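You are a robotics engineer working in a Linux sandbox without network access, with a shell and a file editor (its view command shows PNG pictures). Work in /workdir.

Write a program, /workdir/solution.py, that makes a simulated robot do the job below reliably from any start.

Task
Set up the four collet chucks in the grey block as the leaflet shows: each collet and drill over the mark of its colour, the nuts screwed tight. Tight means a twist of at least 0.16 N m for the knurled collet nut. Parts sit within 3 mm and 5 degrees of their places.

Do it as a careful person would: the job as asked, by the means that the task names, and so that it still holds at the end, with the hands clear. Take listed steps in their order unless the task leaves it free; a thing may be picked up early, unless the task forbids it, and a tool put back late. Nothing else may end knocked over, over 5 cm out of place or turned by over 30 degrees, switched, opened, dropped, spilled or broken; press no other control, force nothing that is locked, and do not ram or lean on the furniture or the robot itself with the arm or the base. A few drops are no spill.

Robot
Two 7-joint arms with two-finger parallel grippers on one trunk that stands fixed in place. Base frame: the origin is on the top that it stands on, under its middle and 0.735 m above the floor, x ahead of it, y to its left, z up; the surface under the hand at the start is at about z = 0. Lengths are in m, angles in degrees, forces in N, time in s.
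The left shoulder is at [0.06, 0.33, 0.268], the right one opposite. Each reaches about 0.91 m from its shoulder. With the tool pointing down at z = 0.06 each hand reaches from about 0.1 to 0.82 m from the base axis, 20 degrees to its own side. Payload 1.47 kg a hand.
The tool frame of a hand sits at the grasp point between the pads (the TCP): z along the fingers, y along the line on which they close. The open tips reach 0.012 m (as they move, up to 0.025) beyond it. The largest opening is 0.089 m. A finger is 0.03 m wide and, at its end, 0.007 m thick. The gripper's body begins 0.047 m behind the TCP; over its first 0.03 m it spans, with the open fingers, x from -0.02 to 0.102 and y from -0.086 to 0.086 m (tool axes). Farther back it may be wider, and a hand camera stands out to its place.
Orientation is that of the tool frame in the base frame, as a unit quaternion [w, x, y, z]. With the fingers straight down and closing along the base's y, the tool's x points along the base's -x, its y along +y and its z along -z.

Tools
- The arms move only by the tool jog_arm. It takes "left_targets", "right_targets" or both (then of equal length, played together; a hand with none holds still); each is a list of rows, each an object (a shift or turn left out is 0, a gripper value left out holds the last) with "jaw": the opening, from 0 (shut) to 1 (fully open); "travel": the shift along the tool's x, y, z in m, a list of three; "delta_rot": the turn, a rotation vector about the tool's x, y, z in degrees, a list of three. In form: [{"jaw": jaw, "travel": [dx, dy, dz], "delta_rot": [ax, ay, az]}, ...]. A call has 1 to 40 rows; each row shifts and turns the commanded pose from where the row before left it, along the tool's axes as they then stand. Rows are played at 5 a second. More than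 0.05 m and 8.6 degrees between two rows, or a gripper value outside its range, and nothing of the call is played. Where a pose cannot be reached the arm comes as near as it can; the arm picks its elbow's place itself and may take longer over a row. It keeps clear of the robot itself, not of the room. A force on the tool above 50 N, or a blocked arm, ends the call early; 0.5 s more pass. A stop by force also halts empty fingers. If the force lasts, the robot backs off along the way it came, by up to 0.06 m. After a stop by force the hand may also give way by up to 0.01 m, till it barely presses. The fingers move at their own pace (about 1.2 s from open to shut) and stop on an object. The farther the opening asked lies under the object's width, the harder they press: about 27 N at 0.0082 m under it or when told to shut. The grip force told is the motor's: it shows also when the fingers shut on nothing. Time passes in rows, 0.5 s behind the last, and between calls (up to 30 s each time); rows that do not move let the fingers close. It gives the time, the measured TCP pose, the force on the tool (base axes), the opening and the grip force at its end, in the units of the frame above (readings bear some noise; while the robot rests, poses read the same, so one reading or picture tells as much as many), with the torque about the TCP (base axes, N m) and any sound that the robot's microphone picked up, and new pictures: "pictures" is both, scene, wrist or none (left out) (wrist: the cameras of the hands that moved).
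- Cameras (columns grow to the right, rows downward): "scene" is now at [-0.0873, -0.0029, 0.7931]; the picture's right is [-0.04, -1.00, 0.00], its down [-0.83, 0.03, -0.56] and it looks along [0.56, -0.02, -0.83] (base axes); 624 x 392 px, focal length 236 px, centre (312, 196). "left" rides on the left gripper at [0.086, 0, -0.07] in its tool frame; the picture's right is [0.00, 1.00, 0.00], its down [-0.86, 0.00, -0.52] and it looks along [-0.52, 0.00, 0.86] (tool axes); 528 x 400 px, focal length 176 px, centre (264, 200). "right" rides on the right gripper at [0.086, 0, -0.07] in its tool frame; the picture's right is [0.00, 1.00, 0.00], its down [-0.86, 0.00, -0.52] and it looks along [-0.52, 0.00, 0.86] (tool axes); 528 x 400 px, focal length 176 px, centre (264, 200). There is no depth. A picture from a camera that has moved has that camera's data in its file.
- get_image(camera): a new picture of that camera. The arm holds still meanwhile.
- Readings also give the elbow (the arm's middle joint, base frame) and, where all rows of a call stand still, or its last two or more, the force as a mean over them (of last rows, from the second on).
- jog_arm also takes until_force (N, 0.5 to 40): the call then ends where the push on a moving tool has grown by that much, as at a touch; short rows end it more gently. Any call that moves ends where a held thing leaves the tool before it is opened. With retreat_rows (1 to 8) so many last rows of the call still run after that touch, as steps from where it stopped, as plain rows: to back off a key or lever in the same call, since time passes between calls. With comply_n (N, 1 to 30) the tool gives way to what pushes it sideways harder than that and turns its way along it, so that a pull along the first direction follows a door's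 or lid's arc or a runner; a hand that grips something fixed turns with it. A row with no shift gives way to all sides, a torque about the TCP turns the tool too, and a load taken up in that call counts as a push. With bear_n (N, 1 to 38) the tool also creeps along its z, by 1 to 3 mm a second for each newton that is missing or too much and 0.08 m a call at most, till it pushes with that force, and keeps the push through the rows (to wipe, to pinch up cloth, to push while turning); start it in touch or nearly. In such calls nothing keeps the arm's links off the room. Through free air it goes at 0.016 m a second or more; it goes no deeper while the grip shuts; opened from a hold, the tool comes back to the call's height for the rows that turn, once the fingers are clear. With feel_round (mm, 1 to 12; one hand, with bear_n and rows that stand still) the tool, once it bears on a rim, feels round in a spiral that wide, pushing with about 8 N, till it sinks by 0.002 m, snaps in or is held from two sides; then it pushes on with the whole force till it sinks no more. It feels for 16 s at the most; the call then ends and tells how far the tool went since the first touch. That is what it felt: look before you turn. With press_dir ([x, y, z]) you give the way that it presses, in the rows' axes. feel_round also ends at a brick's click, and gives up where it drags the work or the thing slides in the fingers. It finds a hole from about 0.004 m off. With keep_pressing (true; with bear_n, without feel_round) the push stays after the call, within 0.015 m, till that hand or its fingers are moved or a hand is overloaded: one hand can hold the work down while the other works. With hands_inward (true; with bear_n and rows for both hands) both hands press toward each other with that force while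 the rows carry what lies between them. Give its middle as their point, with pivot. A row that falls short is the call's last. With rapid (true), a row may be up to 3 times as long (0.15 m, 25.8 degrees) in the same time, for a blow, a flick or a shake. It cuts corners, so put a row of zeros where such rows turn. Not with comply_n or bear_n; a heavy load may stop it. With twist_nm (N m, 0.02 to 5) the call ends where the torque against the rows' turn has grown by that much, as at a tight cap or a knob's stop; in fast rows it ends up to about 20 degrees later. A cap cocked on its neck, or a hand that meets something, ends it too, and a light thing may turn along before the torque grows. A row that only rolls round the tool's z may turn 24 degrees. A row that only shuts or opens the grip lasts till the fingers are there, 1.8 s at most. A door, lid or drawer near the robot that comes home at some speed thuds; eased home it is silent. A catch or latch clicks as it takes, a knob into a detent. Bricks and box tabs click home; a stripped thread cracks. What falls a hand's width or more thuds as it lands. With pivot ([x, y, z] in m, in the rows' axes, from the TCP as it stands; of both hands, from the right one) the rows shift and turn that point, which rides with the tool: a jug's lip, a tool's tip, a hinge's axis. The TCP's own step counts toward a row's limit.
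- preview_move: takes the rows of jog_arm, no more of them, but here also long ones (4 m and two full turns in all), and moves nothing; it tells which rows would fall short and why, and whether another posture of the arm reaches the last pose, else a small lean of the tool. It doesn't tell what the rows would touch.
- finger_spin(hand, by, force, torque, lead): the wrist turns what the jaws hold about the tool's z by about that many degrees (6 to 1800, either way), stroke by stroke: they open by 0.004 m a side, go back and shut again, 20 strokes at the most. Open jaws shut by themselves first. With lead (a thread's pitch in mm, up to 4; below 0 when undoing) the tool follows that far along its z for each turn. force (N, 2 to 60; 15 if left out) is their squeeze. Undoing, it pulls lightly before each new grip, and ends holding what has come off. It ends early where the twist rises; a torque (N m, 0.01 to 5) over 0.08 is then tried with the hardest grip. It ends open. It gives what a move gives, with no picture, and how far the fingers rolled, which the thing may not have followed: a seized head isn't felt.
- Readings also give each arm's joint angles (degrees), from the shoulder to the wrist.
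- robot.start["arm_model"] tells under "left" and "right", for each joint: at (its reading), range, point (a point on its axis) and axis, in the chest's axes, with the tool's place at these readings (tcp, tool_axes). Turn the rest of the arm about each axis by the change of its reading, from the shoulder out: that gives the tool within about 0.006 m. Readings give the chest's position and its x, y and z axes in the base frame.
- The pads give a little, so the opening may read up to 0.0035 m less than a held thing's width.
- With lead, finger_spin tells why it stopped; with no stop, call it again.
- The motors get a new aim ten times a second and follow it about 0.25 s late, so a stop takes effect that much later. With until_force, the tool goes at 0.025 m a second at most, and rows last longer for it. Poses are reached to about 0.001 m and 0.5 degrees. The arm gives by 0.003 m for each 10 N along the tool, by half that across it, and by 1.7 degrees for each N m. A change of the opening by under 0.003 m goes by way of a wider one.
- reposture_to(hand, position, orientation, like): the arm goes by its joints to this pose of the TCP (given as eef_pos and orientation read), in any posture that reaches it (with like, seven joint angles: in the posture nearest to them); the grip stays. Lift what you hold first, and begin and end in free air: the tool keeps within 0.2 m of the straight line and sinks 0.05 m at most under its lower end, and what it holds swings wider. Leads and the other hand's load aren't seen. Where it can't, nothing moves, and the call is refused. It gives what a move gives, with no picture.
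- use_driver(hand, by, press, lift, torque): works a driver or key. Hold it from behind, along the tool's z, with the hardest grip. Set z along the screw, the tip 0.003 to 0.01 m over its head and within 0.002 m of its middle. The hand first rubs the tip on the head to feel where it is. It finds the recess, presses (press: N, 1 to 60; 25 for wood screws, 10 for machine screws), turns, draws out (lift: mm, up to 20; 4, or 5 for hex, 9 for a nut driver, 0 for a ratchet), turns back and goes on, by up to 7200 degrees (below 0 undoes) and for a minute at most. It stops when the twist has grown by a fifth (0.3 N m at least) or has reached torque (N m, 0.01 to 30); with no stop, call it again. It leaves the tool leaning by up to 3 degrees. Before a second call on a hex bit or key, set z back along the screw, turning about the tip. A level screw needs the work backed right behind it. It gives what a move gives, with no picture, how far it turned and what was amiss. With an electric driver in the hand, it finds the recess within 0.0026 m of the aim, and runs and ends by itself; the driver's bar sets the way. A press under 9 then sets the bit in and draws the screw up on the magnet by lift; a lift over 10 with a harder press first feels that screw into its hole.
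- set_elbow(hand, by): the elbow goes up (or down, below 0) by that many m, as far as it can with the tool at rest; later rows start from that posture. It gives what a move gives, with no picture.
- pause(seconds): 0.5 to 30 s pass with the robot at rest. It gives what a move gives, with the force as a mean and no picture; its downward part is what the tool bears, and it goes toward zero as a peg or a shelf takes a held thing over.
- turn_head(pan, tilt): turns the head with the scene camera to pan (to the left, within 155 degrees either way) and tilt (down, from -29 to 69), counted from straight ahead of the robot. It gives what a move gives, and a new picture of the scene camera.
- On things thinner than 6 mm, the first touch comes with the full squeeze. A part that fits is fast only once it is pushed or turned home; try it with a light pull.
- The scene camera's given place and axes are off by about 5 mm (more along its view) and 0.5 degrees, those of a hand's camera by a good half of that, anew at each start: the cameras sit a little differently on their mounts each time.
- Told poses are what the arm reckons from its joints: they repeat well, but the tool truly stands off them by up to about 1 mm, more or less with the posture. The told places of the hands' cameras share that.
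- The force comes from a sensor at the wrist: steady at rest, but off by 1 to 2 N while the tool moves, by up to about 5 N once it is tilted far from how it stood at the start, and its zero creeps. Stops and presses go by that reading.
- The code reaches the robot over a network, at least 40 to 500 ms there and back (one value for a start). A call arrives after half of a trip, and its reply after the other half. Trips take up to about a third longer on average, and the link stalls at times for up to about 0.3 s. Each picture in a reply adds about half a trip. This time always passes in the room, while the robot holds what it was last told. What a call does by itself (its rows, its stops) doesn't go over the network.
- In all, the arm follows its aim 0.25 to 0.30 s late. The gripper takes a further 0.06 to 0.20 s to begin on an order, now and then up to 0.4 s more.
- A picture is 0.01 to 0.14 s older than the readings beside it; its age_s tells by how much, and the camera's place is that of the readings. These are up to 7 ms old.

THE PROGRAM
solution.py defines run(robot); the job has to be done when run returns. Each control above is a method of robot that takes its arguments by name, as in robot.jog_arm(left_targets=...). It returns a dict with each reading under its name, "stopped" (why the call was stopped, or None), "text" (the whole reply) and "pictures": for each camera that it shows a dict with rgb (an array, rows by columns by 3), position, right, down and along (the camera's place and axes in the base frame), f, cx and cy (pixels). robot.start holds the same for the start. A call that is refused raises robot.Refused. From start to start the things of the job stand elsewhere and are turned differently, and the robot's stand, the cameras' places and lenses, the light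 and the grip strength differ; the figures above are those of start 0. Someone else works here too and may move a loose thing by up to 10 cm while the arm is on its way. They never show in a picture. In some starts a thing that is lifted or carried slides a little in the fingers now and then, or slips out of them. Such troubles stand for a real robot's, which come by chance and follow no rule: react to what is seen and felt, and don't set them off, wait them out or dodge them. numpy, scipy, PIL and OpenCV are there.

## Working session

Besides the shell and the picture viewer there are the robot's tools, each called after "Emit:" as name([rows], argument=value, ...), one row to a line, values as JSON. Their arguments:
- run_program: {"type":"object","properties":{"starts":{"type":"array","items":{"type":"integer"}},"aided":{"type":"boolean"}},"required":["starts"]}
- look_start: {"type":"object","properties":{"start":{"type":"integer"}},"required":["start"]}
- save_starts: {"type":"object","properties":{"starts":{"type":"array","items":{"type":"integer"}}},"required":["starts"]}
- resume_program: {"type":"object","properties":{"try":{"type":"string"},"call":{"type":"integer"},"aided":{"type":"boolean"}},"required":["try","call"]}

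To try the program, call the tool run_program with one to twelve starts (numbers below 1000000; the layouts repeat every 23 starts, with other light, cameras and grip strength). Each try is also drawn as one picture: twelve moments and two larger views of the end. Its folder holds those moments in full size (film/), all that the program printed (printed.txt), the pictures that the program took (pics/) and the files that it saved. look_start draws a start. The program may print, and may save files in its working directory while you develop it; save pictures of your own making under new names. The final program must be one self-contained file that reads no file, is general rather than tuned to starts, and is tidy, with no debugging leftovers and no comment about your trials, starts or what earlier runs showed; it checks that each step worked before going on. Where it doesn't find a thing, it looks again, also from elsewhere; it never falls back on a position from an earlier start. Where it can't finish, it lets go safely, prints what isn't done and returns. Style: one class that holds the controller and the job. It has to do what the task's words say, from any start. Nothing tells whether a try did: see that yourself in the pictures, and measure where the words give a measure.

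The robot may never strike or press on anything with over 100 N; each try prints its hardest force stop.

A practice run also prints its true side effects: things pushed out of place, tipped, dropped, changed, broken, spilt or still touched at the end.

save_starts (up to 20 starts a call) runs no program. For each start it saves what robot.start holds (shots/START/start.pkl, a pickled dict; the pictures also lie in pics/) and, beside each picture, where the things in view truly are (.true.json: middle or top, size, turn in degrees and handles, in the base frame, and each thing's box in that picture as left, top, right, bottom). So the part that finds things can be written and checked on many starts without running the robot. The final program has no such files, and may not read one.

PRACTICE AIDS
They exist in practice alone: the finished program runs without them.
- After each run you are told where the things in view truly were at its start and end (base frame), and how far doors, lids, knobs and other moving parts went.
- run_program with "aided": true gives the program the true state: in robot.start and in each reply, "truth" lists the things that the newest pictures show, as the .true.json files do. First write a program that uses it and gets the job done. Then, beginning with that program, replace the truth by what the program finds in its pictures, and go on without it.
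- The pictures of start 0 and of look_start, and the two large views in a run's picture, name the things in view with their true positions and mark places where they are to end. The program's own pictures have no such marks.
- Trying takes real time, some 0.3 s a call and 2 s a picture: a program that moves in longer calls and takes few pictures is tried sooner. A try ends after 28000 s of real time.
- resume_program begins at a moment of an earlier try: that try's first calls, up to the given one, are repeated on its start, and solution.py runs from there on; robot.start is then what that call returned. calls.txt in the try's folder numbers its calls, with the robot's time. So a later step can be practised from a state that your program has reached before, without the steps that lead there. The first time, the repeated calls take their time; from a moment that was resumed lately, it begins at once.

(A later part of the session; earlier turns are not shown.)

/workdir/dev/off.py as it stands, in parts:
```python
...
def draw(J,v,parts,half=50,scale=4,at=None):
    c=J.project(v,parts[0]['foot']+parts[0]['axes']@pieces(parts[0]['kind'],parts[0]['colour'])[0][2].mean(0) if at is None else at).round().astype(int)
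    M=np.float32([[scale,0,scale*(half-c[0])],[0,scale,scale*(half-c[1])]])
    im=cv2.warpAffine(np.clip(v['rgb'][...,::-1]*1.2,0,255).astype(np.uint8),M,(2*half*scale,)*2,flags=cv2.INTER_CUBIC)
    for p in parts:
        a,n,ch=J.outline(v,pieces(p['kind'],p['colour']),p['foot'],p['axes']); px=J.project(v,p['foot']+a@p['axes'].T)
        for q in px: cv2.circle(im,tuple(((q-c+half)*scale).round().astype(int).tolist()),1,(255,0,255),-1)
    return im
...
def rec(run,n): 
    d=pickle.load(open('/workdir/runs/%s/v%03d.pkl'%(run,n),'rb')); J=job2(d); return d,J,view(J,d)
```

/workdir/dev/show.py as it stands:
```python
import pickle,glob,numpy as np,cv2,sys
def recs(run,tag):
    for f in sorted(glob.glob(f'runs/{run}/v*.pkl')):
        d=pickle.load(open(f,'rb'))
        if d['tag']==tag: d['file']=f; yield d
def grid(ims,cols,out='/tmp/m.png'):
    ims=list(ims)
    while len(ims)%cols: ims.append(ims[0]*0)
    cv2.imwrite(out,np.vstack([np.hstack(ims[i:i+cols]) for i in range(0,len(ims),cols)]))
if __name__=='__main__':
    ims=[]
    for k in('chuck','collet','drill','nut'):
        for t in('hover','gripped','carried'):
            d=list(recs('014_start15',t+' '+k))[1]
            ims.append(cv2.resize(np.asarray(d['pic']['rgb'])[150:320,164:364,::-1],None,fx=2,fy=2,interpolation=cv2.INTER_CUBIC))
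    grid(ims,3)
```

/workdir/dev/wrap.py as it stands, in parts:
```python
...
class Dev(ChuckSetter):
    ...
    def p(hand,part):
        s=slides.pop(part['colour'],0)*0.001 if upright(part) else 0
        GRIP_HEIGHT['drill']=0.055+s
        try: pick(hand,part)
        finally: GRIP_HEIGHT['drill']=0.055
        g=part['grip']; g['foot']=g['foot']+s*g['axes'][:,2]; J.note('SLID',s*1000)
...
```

Emit:
run_program(starts=[0,1,2,3,5,7,9,10,11,14], aided=true)

```text
start 0: the program ran to its end; ended at 892 s after 454 calls; force stops 0; side effects: none; picture: runs/047_start0/film.png
truly, at the start (base frame, m): collet chuck middle [0.496, -0.284, 0.048], turned -176.0 degrees; six millimetre collet middle [0.476, 0.22, 0.018], turned 105.0 degrees; six millimetre drill middle [0.377, 0.282, 0.05], turned 116.0 degrees; collet chuck middle [0.462, -0.207, 0.048], turned 134.0 degrees; eight millimetre collet middle [0.539, 0.255, 0.018], turned 128.0 degrees; eight millimetre drill middle [0.343, 0.351, 0.053], turned 116.0 degrees; collet chuck middle [0.422, -0.316, 0.048], turned -146.0 degrees; ten millimetre collet middle [0.537, 0.426, 0.018], turned 56.0 degrees; ten millimetre drill middle [0.394, 0.248, 0.056], turned 116.0 degrees; collet chuck middle [0.389, -0.24, 0.048], turned 79.0 degrees; twelve millimetre collet middle [0.536, 0.309, 0.018], turned 114.0 degrees; twelve millimetre drill middle [0.36, 0.317, 0.059], turned 116.0 degrees; knurled collet nut middle [0.538, -0.102, 0.012], turned 16.0 degrees; knurled collet nut middle [0.482, -0.032, 0.012], turned 26.0 degrees; knurled collet nut middle [0.543, 0.04, 0.012], turned -29.0 degrees; knurled collet nut middle [0.556, 0.148, 0.012], turned 22.0 degrees
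truly, at the end (base frame, m): collet chuck middle [0.41, 0.003, 0.049], turned -90.0 degrees; six millimetre collet middle [0.409, -0.072, 0.088], turned 115.0 degrees; six millimetre drill middle [0.409, -0.072, 0.115], turned 146.0 degrees; collet chuck middle [0.41, 0.153, 0.049], turned 90.0 degrees; eight millimetre collet middle [0.41, 0.003, 0.088], turned 160.0 degrees; eight millimetre drill middle [0.41, 0.003, 0.118], turned 145.0 degrees; collet chuck middle [0.41, -0.073, 0.049], turned -90.0 degrees; ten millimetre drill middle [0.409, 0.077, 0.121], turned 127.0 degrees; collet chuck middle [0.41, 0.077, 0.049], turned 90.0 degrees; twelve millimetre drill middle [0.41, 0.152, 0.124], turned -15.0 degrees; knurled collet nut middle [0.41, -0.073, 0.098], turned 6.0 degrees; knurled collet nut middle [0.41, 0.003, 0.098], turned 28.0 degrees; knurled collet nut middle [0.41, 0.077, 0.098], turned -99.0 degrees; knurled collet nut middle [0.41, 0.153, 0.098], turned 32.0 degrees; chuck board middle [0.442, -0.262, 0.017], turned 114.0 degrees; drill block middle [0.368, 0.3, 0.016], turned 116.0 degrees
[] []

start 1: the program ran to its end; ended at 2148 s after 1023 calls; force stops 0; side effects: knurled nut on the floor; picture: runs/047_start1/film.png
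truly, at the start (base frame, m): collet chuck middle [0.493, -0.28, 0.048], turned 127.0 degrees; six millimetre collet middle [0.56, 0.243, 0.018], turned 80.0 degrees; six millimetre drill middle [0.341, 0.365, 0.05], turned 106.0 degrees; collet chuck middle [0.539, -0.21, 0.048], turned 77.0 degrees; eight millimetre collet middle [0.469, 0.41, 0.018], turned 91.0 degrees; eight millimetre drill middle [0.32, 0.438, 0.053], turned 106.0 degrees; collet chuck middle [0.426, -0.236, 0.048], turned 157.0 degrees; ten millimetre collet middle [0.546, 0.303, 0.018], turned 107.0 degrees; ten millimetre drill middle [0.351, 0.329, 0.056], turned 106.0 degrees; collet chuck middle [0.472, -0.166, 0.048], turned 22.0 degrees; twelve millimetre collet middle [0.37, 0.207, 0.018], turned 71.0 degrees; twelve millimetre drill middle [0.33, 0.402, 0.059], turned 106.0 degrees; knurled collet nut middle [0.484, -0.076, 0.012], turned 13.0 degrees; knurled collet nut middle [0.467, 0.012, 0.012], turned 23.0 degrees; knurled collet nut middle [0.549, 0.048, 0.012], turned -16.0 degrees; knurled collet nut middle [0.532, 0.121, 0.012], turned 34.0 degrees
truly, at the end (base frame, m): collet chuck middle [0.41, -0.072, 0.049], turned 90.0 degrees; six millimetre collet middle [0.411, -0.072, 0.088], turned 90.0 degrees; six millimetre drill middle [0.411, -0.072, 0.115], turned 15.0 degrees; collet chuck middle [0.41, 0.078, 0.049], turned -90.0 degrees; eight millimetre collet middle [0.41, 0.003, 0.088], turned 103.0 degrees; eight millimetre drill middle [0.41, 0.003, 0.118], turned 6.0 degrees; collet chuck middle [0.41, 0.002, 0.049], turned 90.0 degrees; ten millimetre drill middle [0.409, 0.078, 0.121], turned 106.0 degrees; collet chuck middle [0.41, 0.153, 0.049],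 turned 91.0 degrees; twelve millimetre drill middle [0.41, 0.153, 0.124], turned 0.0 degrees; knurled collet nut middle [0.41, 0.002, 0.098], turned -5.0 degrees; knurled collet nut middle [0.41, 0.078, 0.098], turned -91.0 degrees; knurled collet nut middle [0.41, 0.153, 0.098], turned 74.0 degrees; chuck board middle [0.482, -0.223, 0.017], turned 56.0 degrees; drill block middle [0.335, 0.383, 0.016], turned 106.0 degrees; leaflet middle [0.235, -0.053, 0.133], turned 91.0 degrees
[] [('nut', 'red')]

start 2: the program ran to its end; ended at 1069 s after 606 calls; force stops 0; side effects: none; picture: runs/047_start2/film.png
truly, at the start (base frame, m): collet chuck middle [0.448, -0.313, 0.048], turned 155.0 degrees; six millimetre collet middle [0.461, 0.225, 0.018], turned 120.0 degrees; six millimetre drill middle [0.299, 0.341, 0.05], turned 101.0 degrees; collet chuck middle [0.455, -0.229, 0.048], turned 105.0 degrees; eight millimetre collet middle [0.489, 0.34, 0.018], turned 74.0 degrees; eight millimetre drill middle [0.284, 0.415, 0.053], turned 101.0 degrees; collet chuck middle [0.368, -0.306, 0.048], turned -175.0 degrees; ten millimetre collet middle [0.554, 0.374, 0.018], turned 71.0 degrees; ten millimetre drill middle [0.306, 0.304, 0.056], turned 101.0 degrees; collet chuck middle [0.375, -0.223, 0.048], turned 50.0 degrees; twelve millimetre collet middle [0.526, 0.29, 0.018], turned 81.0 degrees; twelve millimetre drill middle [0.291, 0.378, 0.059], turned 101.0 degrees; knurled collet nut middle [0.518, -0.071, 0.012], turned 6.0 degrees; knurled collet nut middle [0.527, -0.007, 0.012], turned 10.0 degrees; knurled collet nut middle [0.488, 0.082, 0.012], turned 3.0 degrees; knurled collet nut middle [0.537, 0.184, 0.012],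 turned -28.0 degrees
truly, at the end (base frame, m): collet chuck middle [0.41, -0.072, 0.049], turned 90.0 degrees; six millimetre collet middle [0.41, -0.072, 0.088], turned 106.0 degrees; six millimetre drill middle [0.41, -0.072, 0.115], turned 16.0 degrees; collet chuck middle [0.41, 0.078, 0.049], turned -90.0 degrees; eight millimetre collet middle [0.409, 0.003, 0.088], turned 83.0 degrees; eight millimetre drill middle [0.409, 0.003, 0.118], turned 61.0 degrees; collet chuck middle [0.41, 0.003, 0.049], turned -89.0 degrees; ten millimetre collet middle [0.41, 0.078, 0.088], turned 77.0 degrees; ten millimetre drill middle [0.41, 0.078, 0.121], turned 105.0 degrees; collet chuck middle [0.41, 0.153, 0.049], turned 90.0 degrees; twelve millimetre collet middle [0.41, 0.153, 0.088], turned 90.0 degrees; twelve millimetre drill middle [0.41, 0.153, 0.124], turned 165.0 degrees; knurled collet nut middle [0.41, -0.072, 0.098], turned 42.0 degrees; knurled collet nut middle [0.41, 0.003, 0.098], turned -60.0 degrees; knurled collet nut middle [0.41, 0.078, 0.098], turned 30.0 degrees; knurled collet nut middle [0.41, 0.153, 0.098], turned -16.0 degrees
[] []

start 3: the program ran to its end; ended at 1804 s after 1031 calls; force stops 0; side effects: none; picture: runs/047_start3/film.png
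truly, at the start (base frame, m): collet chuck middle [0.507, -0.275, 0.048], turned 150.0 degrees; six millimetre collet middle [0.563, 0.285, 0.018], turned 82.0 degrees; six millimetre drill middle [0.373, 0.365, 0.05], turned 97.0 degrees; collet chuck middle [0.522, -0.192, 0.048], turned 100.0 degrees; eight millimetre collet middle [0.51, 0.325, 0.018], turned 86.0 degrees; eight millimetre drill middle [0.364, 0.44, 0.053], turned 97.0 degrees; collet chuck middle [0.428, -0.26, 0.048], turned 180.0 degrees; ten millimetre collet middle [0.468, 0.342, 0.018], turned 92.0 degrees; ten millimetre drill middle [0.378, 0.327, 0.056], turned 97.0 degrees; collet chuck middle [0.443, -0.178, 0.048], turned 45.0 degrees; twelve millimetre collet middle [0.44, 0.27, 0.018], turned 63.0 degrees; twelve millimetre drill middle [0.368, 0.403, 0.059], turned 97.0 degrees; knurled collet nut middle [0.549, -0.096, 0.012], turned -32.0 degrees; knurled collet nut middle [0.541, -0.005, 0.012], turned 8.0 degrees; knurled collet nut middle [0.471, 0.158, 0.012], turned 5.0 degrees; knurled collet nut middle [0.555, 0.106, 0.012], turned -39.0 degrees
truly, at the end (base frame, m): collet chuck middle [0.41, -0.072, 0.049], turned 89.0 degrees; six millimetre collet middle [0.41, -0.073, 0.088], turned 120.0 degrees; six millimetre drill middle [0.409, -0.073, 0.115], turned 136.0 degrees; collet chuck middle [0.41, 0.078, 0.049], turned 89.0 degrees; eight millimetre collet middle [0.41, 0.003, 0.088], turned 97.0 degrees; eight millimetre drill middle [0.41, 0.003, 0.118], turned 119.0 degrees; collet chuck middle [0.41, 0.003, 0.049], turned 92.0 degrees; ten millimetre collet middle [0.41, 0.077, 0.088], turned -105.0 degrees; ten millimetre drill middle [0.41, 0.077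, 0.121], turned 107.0 degrees; collet chuck middle [0.41, 0.153, 0.049], turned 90.0 degrees; twelve millimetre collet middle [0.41, 0.153, 0.088], turned 76.0 degrees; twelve millimetre drill middle [0.41, 0.152, 0.124], turned 107.0 degrees; knurled collet nut middle [0.41, -0.072, 0.098], turned -43.0 degrees; knurled collet nut middle [0.488, -0.009, 0.021], turned 162.0 degrees; knurled collet nut middle [0.41, 0.153, 0.098], turned 15.0 degrees; knurled collet nut middle [0.41, 0.078, 0.098], turned -29.0 degrees
[] [('nut', 'yellow')]

start 5: the program ran to its end; ended at 1006 s after 509 calls; force stops 0; side effects: none; picture: runs/047_start5/film.png
truly, at the start (base frame, m): collet chuck middle [0.5, -0.249, 0.048], turned -177.0 degrees; six millimetre collet middle [0.557, 0.207, 0.018], turned 110.0 degrees; six millimetre drill middle [0.345, 0.374, 0.05], turned 61.0 degrees; collet chuck middle [0.468, -0.172, 0.048], turned 133.0 degrees; eight millimetre collet middle [0.472, 0.377, 0.018], turned 70.0 degrees; eight millimetre drill middle [0.382, 0.441, 0.053], turned 61.0 degrees; collet chuck middle [0.427, -0.28, 0.048], turned -147.0 degrees; ten millimetre collet middle [0.522, 0.383, 0.018], turned 89.0 degrees; ten millimetre drill middle [0.327, 0.341, 0.056], turned 61.0 degrees; collet chuck middle [0.394, -0.203, 0.048], turned 78.0 degrees; twelve millimetre collet middle [0.381, 0.218, 0.018], turned 76.0 degrees; twelve millimetre drill middle [0.363, 0.407, 0.059], turned 61.0 degrees; knurled collet nut middle [0.553, -0.093, 0.012], turned -4.0 degrees; knurled collet nut middle [0.487, -0.057, 0.012], turned 9.0 degrees; knurled collet nut middle [0.546, 0.008, 0.012], turned 13.0 degrees; knurled collet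 nut middle [0.478, 0.207, 0.012], turned -12.0 degrees
truly, at the end (base frame, m): collet chuck middle [0.41, 0.003, 0.049], turned -90.0 degrees; six millimetre collet middle [0.409, -0.072, 0.088], turned 123.0 degrees; six millimetre drill middle [0.409, -0.072, 0.115], turned 41.0 degrees; collet chuck middle [0.41, 0.153, 0.049], turned 91.0 degrees; eight millimetre collet middle [0.409, 0.003, 0.088], turned 76.0 degrees; eight millimetre drill middle [0.409, 0.003, 0.118], turned 96.0 degrees; collet chuck middle [0.41, -0.072, 0.049], turned -90.0 degrees; ten millimetre collet middle [0.41, 0.078, 0.088], turned 101.0 degrees; ten millimetre drill middle [0.41, 0.078, 0.121], turned 71.0 degrees; collet chuck middle [0.41, 0.077, 0.049], turned -90.0 degrees; twelve millimetre collet middle [0.409, 0.153, 0.088], turned -16.0 degrees; twelve millimetre drill middle [0.409, 0.153, 0.124], turned 71.0 degrees; knurled collet nut middle [0.41, -0.072, 0.098], turned 66.0 degrees; knurled collet nut middle [0.41, 0.003, 0.098], turned 1.0 degrees; knurled collet nut middle [0.41, 0.077, 0.098], turned -57.0 degrees; knurled collet nut middle [0.41, 0.153, 0.098], turned -3.0 degrees
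[] []

start 7: the program ran to its end; ended at 590 s after 343 calls; force stops 0; side effects: none; picture: runs/047_start7/film.png
truly, at the start (base frame, m): collet chuck middle [0.433, -0.406, 0.048], turned -166.0 degrees; six millimetre collet middle [0.541, 0.094, 0.018], turned 95.0 degrees; six millimetre drill middle [0.371, 0.187, 0.05], turned 89.0 degrees; collet chuck middle [0.386, -0.337, 0.048], turned 144.0 degrees; eight millimetre collet middle [0.499, 0.149, 0.018], turned 101.0 degrees; eight millimetre drill middle [0.373, 0.263, 0.053], turned 89.0 degrees; collet chuck middle [0.366, -0.451, 0.048], turned -136.0 degrees; ten millimetre collet middle [0.507, 0.221, 0.018], turned 66.0 degrees; ten millimetre drill middle [0.37, 0.149, 0.056], turned 89.0 degrees; collet chuck middle [0.319, -0.381, 0.048], turned 89.0 degrees; twelve millimetre collet middle [0.434, 0.232, 0.018], turned 77.0 degrees; twelve millimetre drill middle [0.372, 0.225, 0.059], turned 89.0 degrees; knurled collet nut middle [0.531, -0.201, 0.012], turned 28.0 degrees; knurled collet nut middle [0.467, -0.085, 0.012], turned 22.0 degrees; knurled collet nut middle [0.552, -0.108, 0.012], turned 19.0 degrees; knurled collet nut middle [0.502, 0.002, 0.012], turned 28.0 degrees
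truly, at the end (base frame, m): collet chuck middle [0.41, -0.097, 0.049], turned -88.0 degrees; six millimetre collet middle [0.41, -0.173, 0.088], turned 105.0 degrees; six millimetre drill middle [0.41, -0.173, 0.115], turned 139.0 degrees; collet chuck middle [0.41, 0.053, 0.049], turned 90.0 degrees; eight millimetre collet middle [0.41, -0.097, 0.088], turned 107.0 degrees; eight millimetre drill middle [0.41, -0.097, 0.118], turned 139.0 degrees; collet chuck middle [0.41, -0.173, 0.049], turned -91.0 degrees; ten millimetre collet middle [0.41, -0.022, 0.088], turned 73.0 degrees; ten millimetre drill middle [0.41, -0.022, 0.121], turned 99.0 degrees; collet chuck middle [0.41, -0.022, 0.049], turned 89.0 degrees; twelve millimetre collet middle [0.41, 0.053, 0.088], turned 87.0 degrees; twelve millimetre drill middle [0.41, 0.053, 0.124], turned 102.0 degrees; knurled collet nut middle [0.41, -0.173, 0.098], turned 16.0 degrees; knurled collet nut middle [0.41, -0.022, 0.098], turned 20.0 degrees; knurled collet nut middle [0.41, -0.097, 0.098], turned 13.0 degrees; knurled collet nut middle [0.41, 0.053, 0.098], turned 76.0 degrees
[] []

start 9: the program ran to its end; ended at 974 s after 494 calls; force stops 0; side effects: none; picture: runs/047_start9/film.png
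truly, at the start (base frame, m): collet chuck middle [0.45, -0.371, 0.048], turned -169.0 degrees; six millimetre collet middle [0.566, 0.156, 0.018], turned 66.0 degrees; six millimetre drill middle [0.357, 0.194, 0.05], turned 84.0 degrees; collet chuck middle [0.408, -0.298, 0.048], turned 141.0 degrees; eight millimetre collet middle [0.432, 0.324, 0.018], turned 100.0 degrees; eight millimetre drill middle [0.365, 0.27, 0.053], turned 84.0 degrees; collet chuck middle [0.382, -0.411, 0.048], turned -139.0 degrees; ten millimetre collet middle [0.498, 0.334, 0.018], turned 110.0 degrees; ten millimetre drill middle [0.353, 0.157, 0.056], turned 84.0 degrees; collet chuck middle [0.339, -0.339, 0.048], turned 86.0 degrees; twelve millimetre collet middle [0.512, 0.11, 0.018], turned 54.0 degrees; twelve millimetre drill middle [0.361, 0.232, 0.059], turned 84.0 degrees; knurled collet nut middle [0.536, -0.172, 0.012], turned -20.0 degrees; knurled collet nut middle [0.467, -0.157, 0.012], turned -11.0 degrees; knurled collet nut middle [0.532, -0.076, 0.012], turned -28.0 degrees; knurled collet nut middle [0.512, 0.012, 0.012], turned -8.0 degrees
truly, at the end (base frame, m): collet chuck middle [0.41, -0.098, 0.049], turned -90.0 degrees; six millimetre collet middle [0.41, -0.173, 0.088], turned 75.0 degrees; six millimetre drill middle [0.41, -0.173, 0.115], turned 45.0 degrees; collet chuck middle [0.41, 0.053, 0.049], turned 91.0 degrees; eight millimetre collet middle [0.41, -0.098, 0.088], turned 108.0 degrees; eight millimetre drill middle [0.41, -0.098, 0.118], turned 140.0 degrees; collet chuck middle [0.41, -0.173, 0.049], turned -91.0 degrees; ten millimetre collet middle [0.41, -0.022, 0.088], turned 120.0 degrees; ten millimetre drill middle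 [0.41, -0.022, 0.121], turned 94.0 degrees; collet chuck middle [0.41, -0.022, 0.049], turned 90.0 degrees; twelve millimetre collet middle [0.409, 0.053, 0.088], turned 65.0 degrees; twelve millimetre drill middle [0.409, 0.052, 0.124], turned 94.0 degrees; knurled collet nut middle [0.41, -0.173, 0.098], turned -30.0 degrees; knurled collet nut middle [0.41, -0.098, 0.098], turned -15.0 degrees; knurled collet nut middle [0.41, -0.022, 0.098], turned -39.0 degrees; knurled collet nut middle [0.41, 0.053, 0.098], turned -75.0 degrees
[] []

start 10: the program ran to its end; ended at 1833 s after 674 calls; force stops 0; side effects: chuck on the floor; picture: runs/047_start10/film.png
truly, at the start (base frame, m): collet chuck middle [0.473, -0.323, 0.048], turned -175.0 degrees; six millimetre collet middle [0.523, 0.217, 0.018], turned 98.0 degrees; six millimetre drill middle [0.325, 0.3, 0.05], turned 86.0 degrees; collet chuck middle [0.437, -0.246, 0.048], turned 135.0 degrees; eight millimetre collet middle [0.49, 0.365, 0.018], turned 68.0 degrees; eight millimetre drill middle [0.331, 0.376, 0.053], turned 86.0 degrees; collet chuck middle [0.4, -0.356, 0.048], turned -145.0 degrees; ten millimetre collet middle [0.434, 0.411, 0.018], turned 83.0 degrees; ten millimetre drill middle [0.322, 0.262, 0.056], turned 86.0 degrees; collet chuck middle [0.365, -0.28, 0.048], turned 80.0 degrees; twelve millimetre collet middle [0.525, 0.264, 0.018], turned 113.0 degrees; twelve millimetre drill middle [0.328, 0.338, 0.059], turned 86.0 degrees; knurled collet nut middle [0.468, 0.032, 0.012], turned 9.0 degrees; knurled collet nut middle [0.547, 0.016, 0.012], turned 13.0 degrees; knurled collet nut middle [0.538, 0.083, 0.012], turned -23.0 degrees; knurled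 collet nut middle [0.483, 0.151, 0.012], turned 5.0 degrees
truly, at the end (base frame, m): collet chuck middle [0.837, -0.276, -0.715], turned 180.0 degrees; six millimetre collet middle [0.523, 0.217, 0.018], turned 98.0 degrees; six millimetre drill middle [0.325, 0.3, 0.05], turned 86.0 degrees; collet chuck middle [0.41, 0.153, 0.049], turned 90.0 degrees; eight millimetre collet middle [0.411, 0.002, 0.088], turned 77.0 degrees; eight millimetre drill middle [0.411, 0.002, 0.118], turned 145.0 degrees; collet chuck middle [0.41, 0.002, 0.049], turned -91.0 degrees; ten millimetre drill middle [0.411, 0.078, 0.121], turned 133.0 degrees; collet chuck middle [0.41, 0.078, 0.049], turned 91.0 degrees; twelve millimetre drill middle [0.41, 0.153, 0.124], turned 135.0 degrees; knurled collet nut middle [0.41, 0.002, 0.098], turned 16.0 degrees; knurled collet nut middle [0.547, 0.016, 0.012], turned 13.0 degrees; knurled collet nut middle [0.41, 0.078, 0.098], turned -94.0 degrees; knurled collet nut middle [0.41, 0.153, 0.098], turned 15.0 degrees; chuck board middle [0.418, -0.301, 0.017], turned 115.0 degrees; drill block middle [0.326, 0.319, 0.016], turned 86.0 degrees
[] [('chuck', 'red'), ('collet', 'red'), ('drill', 'red'), ('nut', 'red')]

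start 11: the program ran to its end; ended at 734 s after 412 calls; force stops 0; side effects: none; picture: runs/047_start11/film.png
truly, at the start (base frame, m): collet chuck middle [0.512, -0.258, 0.048], turned 172.0 degrees; six millimetre collet middle [0.529, 0.234, 0.018], turned 93.0 degrees; six millimetre drill middle [0.375, 0.298, 0.05], turned 97.0 degrees; collet chuck middle [0.495, -0.176, 0.048], turned 122.0 degrees; eight millimetre collet middle [0.443, 0.396, 0.018], turned 99.0 degrees; eight millimetre drill middle [0.366, 0.373, 0.053], turned 97.0 degrees; collet chuck middle [0.434, -0.274, 0.048], turned -158.0 degrees; ten millimetre collet middle [0.538, 0.314, 0.018], turned 54.0 degrees; ten millimetre drill middle [0.38, 0.26, 0.056], turned 97.0 degrees; collet chuck middle [0.417, -0.192, 0.048], turned 67.0 degrees; twelve millimetre collet middle [0.577, 0.165, 0.018], turned 82.0 degrees; twelve millimetre drill middle [0.371, 0.335, 0.059], turned 97.0 degrees; knurled collet nut middle [0.48, -0.09, 0.012], turned -16.0 degrees; knurled collet nut middle [0.487, -0.014, 0.012], turned -23.0 degrees; knurled collet nut middle [0.502, 0.078, 0.012], turned -4.0 degrees; knurled collet nut middle [0.511, 0.141, 0.012], turned -6.0 degrees
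truly, at the end (base frame, m): collet chuck middle [0.41, 0.003, 0.049], turned -91.0 degrees; six millimetre collet middle [0.41, -0.073, 0.088], turned 106.0 degrees; six millimetre drill middle [0.41, -0.073, 0.115], turned 137.0 degrees; collet chuck middle [0.41, 0.152, 0.049], turned 90.0 degrees; eight millimetre collet middle [0.41, 0.002, 0.088], turned 103.0 degrees; eight millimetre drill middle [0.41, 0.002, 0.118], turned 136.0 degrees; collet chuck middle [0.41, -0.072, 0.049], turned -89.0 degrees; ten millimetre collet middle [0.409, 0.077, 0.088], turned 60.0 degrees; ten millimetre drill middle [0.409, 0.077, 0.121], turned 107.0 degrees; collet chuck middle [0.41, 0.077, 0.049], turned 91.0 degrees; twelve millimetre collet middle [0.409, 0.152, 0.088], turned 90.0 degrees; twelve millimetre drill middle [0.409, 0.152, 0.124], turned 106.0 degrees; knurled collet nut middle [0.41, -0.072, 0.098], turned -26.0 degrees; knurled collet nut middle [0.41, 0.003, 0.098], turned -33.0 degrees; knurled collet nut middle [0.41, 0.077, 0.098], turned 28.0 degrees; knurled collet nut middle [0.41, 0.152, 0.098], turned -56.0 degrees
[] []

start 14: the program ran to its end; ended at 1049 s after 587 calls; force stops 0; side effects: none; picture: runs/047_start14/film.png
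truly, at the start (base frame, m): collet chuck middle [0.551, -0.299, 0.048], turned 180.0 degrees; six millimetre collet middle [0.515, 0.213, 0.018], turned 126.0 degrees; six millimetre drill middle [0.352, 0.329, 0.05], turned 104.0 degrees; collet chuck middle [0.523, -0.22, 0.048], turned 130.0 degrees; eight millimetre collet middle [0.441, 0.392, 0.018], turned 89.0 degrees; eight millimetre drill middle [0.334, 0.402, 0.053], turned 104.0 degrees; collet chuck middle [0.476, -0.326, 0.048], turned -150.0 degrees; ten millimetre collet middle [0.554, 0.322, 0.018], turned 125.0 degrees; ten millimetre drill middle [0.362, 0.292, 0.056], turned 104.0 degrees; collet chuck middle [0.447, -0.247, 0.048], turned 75.0 degrees; twelve millimetre collet middle [0.452, 0.28, 0.018], turned 92.0 degrees; twelve millimetre drill middle [0.343, 0.365, 0.059], turned 104.0 degrees; knurled collet nut middle [0.531, -0.09, 0.012], turned 15.0 degrees; knurled collet nut middle [0.532, 0.004, 0.012], turned -19.0 degrees; knurled collet nut middle [0.51, 0.079, 0.012], turned 11.0 degrees; knurled collet nut middle [0.484, 0.151, 0.012], turned -2.0 degrees
truly, at the end (base frame, m): collet chuck middle [0.41, 0.002, 0.049], turned 91.0 degrees; six millimetre collet middle [0.41, -0.072, 0.088], turned 133.0 degrees; six millimetre drill middle [0.41, -0.072, 0.115], turned -35.0 degrees; collet chuck middle [0.41, 0.153, 0.049], turned 91.0 degrees; eight millimetre collet middle [0.41, 0.002, 0.088], turned 105.0 degrees; eight millimetre drill middle [0.41, 0.002, 0.118], turned -85.0 degrees; collet chuck middle [0.41, -0.072, 0.049], turned -91.0 degrees; ten millimetre collet middle [0.411, 0.077, 0.088], turned 136.0 degrees; ten millimetre drill middle [0.411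, 0.077, 0.121], turned 114.0 degrees; collet chuck middle [0.41, 0.077, 0.049], turned 90.0 degrees; twelve millimetre collet middle [0.41, 0.152, 0.088], turned 107.0 degrees; twelve millimetre drill middle [0.41, 0.152, 0.124], turned 168.0 degrees; knurled collet nut middle [0.41, -0.072, 0.098], turned -25.0 degrees; knurled collet nut middle [0.41, 0.002, 0.098], turned -89.0 degrees; knurled collet nut middle [0.41, 0.077, 0.098], turned 15.0 degrees; knurled collet nut middle [0.41, 0.153, 0.098], turned 9.0 degrees
[] []
```

```bash
cd /workdir; for s in 0 1 2 3 5 7 9 10 11 14; do echo "--- $s: $(grep -c DROP runs/047_start$s/log.txt) drops"; done; for s in 1 10; do grep -n -B4 -A2 DROP runs/047_start$s/log.txt | cut -c1-190 | grep -E "DROP|picked|heard"; done; echo; grep -n -E "==|TROUBLE|DROP|drag" runs/047_start3/log.txt | cut -c1-130 | tail -42
```

```text
--- 0: 2 drops
--- 1: 6 drops
--- 2: 6 drops
--- 3: 4 drops
--- 5: 4 drops
--- 7: 1 drops
--- 9: 2 drops
--- 10: 1 drops
--- 11: 1 drops
--- 14: 5 drops
34-  89  149.0 picked chuck right [539.0, -210.0, 65.0, 180.0, 0.0] slant 0.22 30.9 [14.5, 11.3, -0.4, 120.1, 0.0, 48.4, 14.1]
35:  93  155.2 DROP chuck None [430.09, 77.46, 129.7] [([0.524, 0.015, 0.02], 90)]
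112- 259  496.0 picked collet left [369.0, 207.0, 18.0, 290.0, 0.0] slant -0.03 25.5 [19.4, -10.9, 2.3, 155.9, 0.7, 34.9, 131.1]
113: 263  499.0 DROP collet blue [394.96, 207.27, 82.1] [([0.365, 0.228, 0.012], 82)]
189- 397  748.2 picked drill left [319.0, 439.0, 60.0, 140.0, 0.0] slant 0.04 8.1 [-21.2, -29.3, -1.6, 162.4, -1.1, 47.0, -62.0]
190- 398  748.2    > jog_arm heard: thud
191: 401  753.8 DROP drill yellow [458.69, 284.34, 219.9] [([0.496, 0.247, 0.004], 90)]
243- 495  941.3 picked drill left [330.0, 402.0, 60.0, 170.0, 0.0] slant 0.24 12.0 [-13.9, -30.0, -1.3, 163.0, -0.6, 46.8, -24.4]
244- 497  943.3    > jog_arm heard: thud
245: 499  944.6 DROP drill blue [383.1, 351.05, 141.7] [([0.55, 0.382, 0.006], 90)]
264- 541 1033.2 picked nut left [532.0, 122.0, 9.0, 170.0, -27.0] slant -26.96 40.8 [21.1, 43.0, 0.2, 80.1, 4.8, 83.5, 9.6]
265- 542 1033.2    > jog_arm heard: thud
266: 545 1037.8 DROP nut None [489.81, 152.98, 205.51] []
323- 675 1313.0 picked nut right [483.0, -76.0, 9.0, 190.0, -27.0] slant -26.93 42.0 [25.7, 37.6, 1.6, 89.3, 6.9, 79.0, 14.5]
324- 677 1316.4    > jog_arm heard: thud, thud
325: 679 1318.2 DROP nut None [409.3, -72.15, 187.36] [([0.471, -0.19, -0.723], 180)]
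40- 105  173.7 picked chuck right [472.0, -323.0, 65.0, 150.0, 0.0] slant -0.07 31.7 [9.6, -2.7, -8.7, 137.6, -0.3, 45.1, 31.2]
41- 107  178.8    > jog_arm heard: thud, thud
42: 109  180.3 DROP chuck None [409.72, 1.86, 129.9] [([0.837, -0.276, -0.715], 90)]

284: 717 1231.7 == bring nut yellow v171
291: 745 1285.2 TROUBLE RuntimeError: the fingers did not get round it ['set_all', 'bring', 'bring', 'bring', 'pick', 'pick', 'pic
292: 746 1287.3 == recovered v177
295: 756 1298.8 == bring nut yellow v181
298: 764 1312.1 TROUBLE RuntimeError: it is no longer where it was seen ['set_all', 'bring', 'bring', 'bring', 'pick', 'pick', 'pi
299: 765 1315.2 == recovered v183
303: 775 1325.6 == bring nut yellow v187
309: 793 1363.8 TROUBLE RuntimeError: it is no longer where it was seen ['set_all', 'bring', 'bring', 'bring', 'pick', 'pick', 'pi
310: 794 1367.6 == recovered v192
314: 804 1378.0 == bring nut yellow v196
317: 812 1401.6 TROUBLE RuntimeError: it is no longer where it was seen ['set_all', 'bring', 'bring', 'bring', 'pick', 'pick', 'pi
318: 813 1404.6 == recovered v198
322: 823 1416.6 == bring nut yellow v202
325: 832 1441.5 TROUBLE RuntimeError: there is no room to take it ['set_all', 'bring', 'bring', 'bring', 'pick', 'pick', 'pick', '
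326: 833 1446.0 == recovered v204
329: 843 1458.9 == bring nut yellow v208
332: 851 1472.0 TROUBLE RuntimeError: it is no longer where it was seen ['set_all', 'bring', 'bring', 'bring', 'pick', 'pick', 'pi
333: 852 1475.2 == recovered v210
337: 862 1485.9 == bring nut yellow v214
340: 870 1509.7 TROUBLE RuntimeError: it is no longer where it was seen ['set_all', 'bring', 'bring', 'bring', 'pick', 'pick', 'pi
341: 871 1512.7 == recovered v216
345: 881 1521.5 == bring nut yellow v220
348: 889 1545.5 TROUBLE RuntimeError: it is no longer where it was seen ['set_all', 'bring', 'bring', 'bring', 'pick', 'pick', 'pi
349: 890 1548.5 == recovered v222
353: 900 1557.8 == bring nut yellow v226
356: 908 1582.9 TROUBLE RuntimeError: it is no longer where it was seen ['set_all', 'bring', 'bring', 'bring', 'pick', 'pick', 'pi
357: 909 1585.9 == recovered v228
361: 919 1597.0 == bring nut yellow v232
364: 927 1621.2 TROUBLE RuntimeError: it is no longer where it was seen ['set_all', 'bring', 'bring', 'bring', 'pick', 'pick', 'pi
365: 928 1625.0 == recovered v234
369: 938 1634.9 == bring nut yellow v238
372: 947 1660.9 TROUBLE RuntimeError: there is no room to take it ['set_all', 'bring', 'bring', 'bring', 'pick', 'pick', 'pick', '
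373: 948 1665.8 == recovered v240
376: 958 1679.6 == bring nut yellow v244
381: 974 1703.4 TROUBLE RuntimeError: it is no longer where it was seen ['set_all', 'bring', 'bring', 'bring', 'pick', 'pick', 'pi
382: 975 1706.7 == recovered v248
386: 985 1717.0 == bring nut yellow v252
392:1003 1752.2 TROUBLE RuntimeError: it is no longer where it was seen ['set_all', 'bring', 'bring', 'bring', 'pick', 'pick', 'pi
393:1004 1755.2 == recovered v257
397:1014 1764.0 == bring nut yellow v261
401:1027 1796.7 TROUBLE RuntimeError: it is no longer where it was seen ['set_all', 'bring', 'bring', 'bring', 'pick', 'pick', 'pi
402:1028 1799.1 == recovered v264
```

```bash
cd /workdir && sed -n 262,345p runs/047_start3/log.txt | cut -c1-170 | grep -v blobs;  python3 -c "
exec(open('dev/off.py').read())
ims=[]
for n in (172,173,174,175,176,177,178,182,183,197,198,204):
    d,J,v=rec('047_start3',n)
    P=[p for p in J.parts if not p['station']]
    print(n,d['tag'],J.pose[d['hand']]*[1000,1000,1000,1,1],[(p['foot']*1000,p['axes'][:,2]) for p in P])
    ims.append(draw(J,v,P,half=60,scale=3,at=np.array([0.488,-0.009,0.021])))
grid(ims,4)
"
```

```text
 663 1131.2 spot nut None [(0.94, 45), (0.88, 45), (0.87, 45), (0.75, 38), (0.42, 15), (0.36, 13)]
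 663 1131.2 stock 13.66 {} [('nut', None, [483.0, -20.0, 20.0], [0.32, 0.95, -0.0])]
 663 1131.2 == bring nut yellow v155
 668 1153.6 sight nut None [-0.4, -0.9, -0.3] 0.51 55.0 1.0 err [-1.3, -1.4, -1.0] tilt 90 yaw 162.0
 671 1157.6 sight nut None [4.1, 8.0, -0.9] 0.42 59.0 1.0 err [0.7, 7.2, -1.9] tilt 90 yaw 162.0
 671 1157.6 TROUBLE RuntimeError: it is no longer where it was seen ['set_all', 'bring', 'bring', 'bring', 'pick', 'pick', 'pick', 'come_round']
 672 1160.6 == recovered v157
 682 1171.2 spot nut None [(0.9, 43), (0.87, 45), (0.87, 41), (0.77, 39), (0.38, 16), (0.35, 21)]
 682 1171.2 stock 12.69 {} [('nut', None, [483.0, -20.0, 21.0], [0.32, 0.95, -0.0])]
 682 1171.2 == bring nut yellow v161
 687 1192.7 sight nut None [0.1, -1.0, -0.6] 0.54 57.0 1.0 err [-1.2, -1.1, -0.9] tilt 90 yaw 162.0
 690 1196.6 sight nut None [2.3, 10.8, -0.6] 0.45 62.0 1.0 err [3.9, 8.3, -1.5] tilt 90 yaw 162.0
 694 1201.3 sight nut None [-2.7, -3.1, 0.4] 0.48 48.0 1.0 err [3.7, 3.0, -1.0] tilt 90 yaw 162.0
 699 1206.1 sight nut None [-0.3, -7.2, -0.4] 0.81 77.0 1.0 err [-1.7, -0.7, -1.5] tilt 90 yaw 162.0
 702 1209.9 sight nut None [-1.1, -0.6, -0.4] 0.57 60.0 1.0 err [-2.5, -1.4, -1.9] tilt 90 yaw 162.0
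 705 1213.8 sight nut None [5.7, 9.0, 0.2] 0.45 63.0 1.0 err [0.5, 8.3, -1.7] tilt 90 yaw 162.0
 706 1215.7 TROUBLE RuntimeError: the fingers did not get round it ['set_all', 'bring', 'bring', 'bring', 'pick', 'pick', 'pick', 'come_round']
 707 1217.9 == recovered v167
 717 1231.7 sight nut None [-4.2, -8.2, 0.1] 0.94 44.67 1.0 err [-1.4, -0.4, -1.5] tilt 90 yaw 162.0
 717 1231.7 stock 0.26 {} [('nut', None, [483.0, -20.0, 20.0], [0.32, 0.95, -0.0])]
 717 1231.7 == bring nut yellow v171
 722 1241.5 sight nut None [-0.7, -0.9, -0.0] 0.57 60.0 1.0 err [-1.5, -1.5, -1.5] tilt 90 yaw 162.0
 725 1245.4 sight nut None [4.6, 9.1, -0.5] 0.45 62.0 1.0 err [0.3, 8.3, -2.0] tilt 90 yaw 162.0
 731 1260.5 sight nut None [-3.4, -8.0, -0.4] 0.97 65.0 1.0 err [-0.8, -0.3, -2.3] tilt 90 yaw 162.0
 736 1272.5 sight nut None [-0.8, -2.3, -0.1] 0.57 61.0 1.0 err [-1.5, -2.6, -2.3] tilt 90 yaw 162.0
 739 1276.4 sight nut None [4.6, 10.6, 0.6] 0.44 63.0 1.0 err [1.3, 8.5, -1.8] tilt 90 yaw 162.0
 744 1284.0 sight nut None [-4.5, -9.7, -0.3] 0.67 66.0 1.0 err [-1.4, -1.7, -2.0] tilt 90 yaw 162.0
 745 1285.2 TROUBLE RuntimeError: the fingers did not get round it ['set_all', 'bring', 'bring', 'bring', 'pick', 'pick', 'pick', 'come_round']
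 746 1287.3 == recovered v177
 756 1298.8 sight nut None [0.4, 1.3, 0.5] 0.92 43.67 1.0 err [-1.4, -0.3, -1.5] tilt 90 yaw 162.0
 756 1298.8 stock 0.24 {} [('nut', None, [483.0, -20.0, 19.0], [0.31, 0.95, 0.0])]
 756 1298.8 == bring nut yellow v181
 761 1308.2 sight nut None [-0.3, -2.2, -0.4] 0.56 59.0 1.0 err [-1.4, -2.6, -1.9] tilt 90 yaw 162.0
 764 1312.1 sight nut None [-1.9, -1.9, -0.8] 0.44 57.0 1.0 err [-2.0, -5.0, -2.6] tilt 90 yaw 162.0
 764 1312.1 TROUBLE RuntimeError: it is no longer where it was seen ['set_all', 'bring', 'bring', 'bring', 'pick', 'pick', 'pick', 'come_round']
 765 1315.2 == recovered v183
 775 1325.6 spot nut None [(0.94, 41), (0.89, 41), (0.82, 36), (0.75, 41), (0.37, 13), (0.36, 18)]
 775 1325.6 stock 12.88 {} [('nut', None, [483.0, -20.0, 21.0], [0.31, 0.95, -0.0])]
 775 1325.6 == bring nut yellow v187
 780 1347.8 sight nut None [-0.6, -0.5, -0.5] 0.51 54.0 1.0 err [-1.3, -1.1, -1.0] tilt 90 yaw 162.0
 783 1351.7 sight nut None [2.4, 9.6, -0.8] 0.45 63.0 1.0 err [3.1, 7.5, -1.9] tilt 90 yaw 162.0
 787 1356.5 sight nut None [-2.8, -10.1, -0.2] 0.64 63.0 1.0 err [-1.8, -1.5, -2.1] tilt 90 yaw 162.0
 790 1359.9 sight nut None [0.2, -0.9, -0.0] 0.54 57.0 1.0 err [-1.8, -2.4, -2.1] tilt 90 yaw 162.0
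 793 1363.8 sight nut None [4.2, 6.0, -0.7] 0.42 58.0 1.0 err [-0.4, 4.2, -2.7] tilt 90 yaw 162.0
 793 1363.8 TROUBLE RuntimeError: it is no longer where it was seen ['set_all', 'bring', 'bring', 'bring', 'pick', 'pick', 'pick', 'come_round']
 794 1367.6 == recovered v192
 804 1378.0 spot nut None [(0.94, 45), (0.86, 44), (0.86, 44), (0.77, 39), (0.39, 14), (0.39, 14)]
 804 1378.0 stock 11.02 {} [('nut', None, [483.0, -20.0, 20.0], [0.31, 0.95, 0.0])]
 804 1378.0 == bring nut yellow v196
 809 1397.8 sight nut None [-0.5, -1.1, -0.6] 0.56 59.0 1.0 err [-1.4, -1.7, -1.3] tilt 90 yaw 162.0
 812 1401.6 sight nut None [4.3, 7.8, -1.0] 0.4 55.0 1.0 err [0.2, 6.7, -2.3] tilt 90 yaw 162.0
 812 1401.6 TROUBLE RuntimeError: it is no longer where it was seen ['set_all', 'bring', 'bring', 'bring', 'pick', 'pick', 'pick', 'come_round']
 813 1404.6 == recovered v198
 823 1416.6 spot nut None [(0.9, 43), (0.84, 43), (0.84, 39), (0.74, 37), (0.39, 14), (0.36, 24)]
 823 1416.6 stock 10.5 {} [('nut', None, [483.0, -20.0, 21.0], [0.31, 0.95, -0.0])]
 823 1416.6 == bring nut yellow v202
 828 1435.7 sight nut None [-1.0, -0.9, -0.8] 0.52 55.0 1.0 err [-1.6, -1.6, -1.3] tilt 90 yaw 162.0
 831 1439.7 sight nut None [4.3, 6.8, -1.0] 0.45 62.0 1.0 err [-0.2, 5.9, -2.2] tilt 90 yaw 162.0
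 832 1441.5 TROUBLE RuntimeError: there is no room to take it ['set_all', 'bring', 'bring', 'bring', 'pick', 'pick', 'pick', 'come_round']
 833 1446.0 == recovered v204
 843 1458.9 sight nut None [-3.8, -5.7, 0.7] 0.92 44.0 1.0 err [-1.5, -0.4, -1.6] tilt 90 yaw 162.0
 843 1458.9 stock 0.22 {} [('nut', None, [483.0, -20.0, 19.0], [0.32, 0.95, -0.0])]
 843 1458.9 == bring nut yellow v208
 848 1468.1 sight nut None [-0.1, -1.7, -0.2] 0.57 61.0 1.0 err [-1.5, -2.2, -1.8] tilt 90 yaw 162.0
 851 1472.0 sight nut None [4.2, 8.1, -0.5] 0.43 60.0 1.0 err [-0.0, 6.5, -2.3] tilt 90 yaw 162.0
 851 1472.0 TROUBLE RuntimeError: it is no longer where it was seen ['set_all', 'bring', 'bring', 'bring', 'pick', 'pick', 'pick', 'come_round']
 852 1475.2 == recovered v210
 862 1485.9 spot nut None [(0.92, 44), (0.88, 41), (0.88, 41), (0.78, 39), (0.41, 16), (0.4, 13)]
 862 1485.9 stock 10.33 {} [('nut', None, [483.0, -20.0, 20.0], [0.31, 0.95, -0.0])]
 862 1485.9 == bring nut yellow v214
 867 1505.8 sight nut None [-0.4, -1.3, -0.9] 0.55 58.0 1.0 err [-1.4, -1.7, -1.5] tilt 90 yaw 162.0
 870 1509.7 sight nut None [3.8, 7.6, -0.5] 0.42 57.0 1.0 err [0.1, 6.5, -2.0] tilt 90 yaw 162.0
 870 1509.7 TROUBLE RuntimeError: it is no longer where it was seen ['set_all', 'bring', 'bring', 'bring', 'pick', 'pick', 'pick', 'come_round']
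 871 1512.7 == recovered v216
 881 1521.5 spot nut None [(0.88, 46), (0.85, 44), (0.84, 40), (0.75, 38), (0.42, 22), (0.4, 22)]
 881 1521.5 stock 11.43 {} [('nut', None, [483.0, -20.0, 21.0], [0.32, 0.95, -0.01])]
 881 1521.5 == bring nut yellow v220
172 come_round [490.16   0.99  64.22 251.33 -24.  ] [(array([482.96, -20.32,  19.52]), array([ 0.32,  0.95, -0.  ]))]
173 come_round [490.44  -0.29  17.53 248.73 -24.  ] [(array([482.28, -21.25,  19.49]), array([ 0.36,  0.93, -0.  ]))]
174 come_round [489.78  10.15  62.27  82.53  18.  ] [(array([486.85, -12.14,  19.04]), array([ 0.13,  0.99, -0.01]))]
175 come_round [490.78   1.14  63.48 250.91 -24.  ] [(array([483.41, -20.14,  18.67]), array([0.33, 0.94, 0.01]))]
176 come_round [490.2   -1.2   17.   250.35 -24.  ] [(array([482.63, -22.4 ,  18.6 ]), array([0.34, 0.94, 0.01]))]
177 come_round [491.25  10.35  61.72 259.63 -15.  ] [(array([487.2 , -11.79,  19.21]), array([0.18, 0.98, 0.  ]))]
178 look_down [460. -94. 170. 180.   0.] [(array([482.65, -21.5 ,  18.95]), array([0.34, 0.94, 0.  ]))]
182 come_round [490.07   1.13  64.25 251.74 -24.  ] [(array([483.02, -20.24,  19.49]), array([0.31, 0.95, 0.  ]))]
183 come_round [490.36  -1.22  17.7  250.27 -24.  ] [(array([482.76, -22.4 ,  19.06]), array([0.34, 0.94, 0.  ]))]
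197 come_round [490.09   0.95  65.   251.85 -24.  ] [(array([483.08, -20.43,  20.27]), array([0.31, 0.95, 0.  ]))]
198 come_round [490.44  -0.42  18.43 249.46 -24.  ] [(array([482.55, -21.49,  19.7 ]), array([0.35, 0.94, 0.  ]))]
204 come_round [490.33  -0.35  18.57 249.17 -24.  ] [(array([482.33, -21.37,  19.75]), array([ 0.36,  0.93, -0.  ]))]
```

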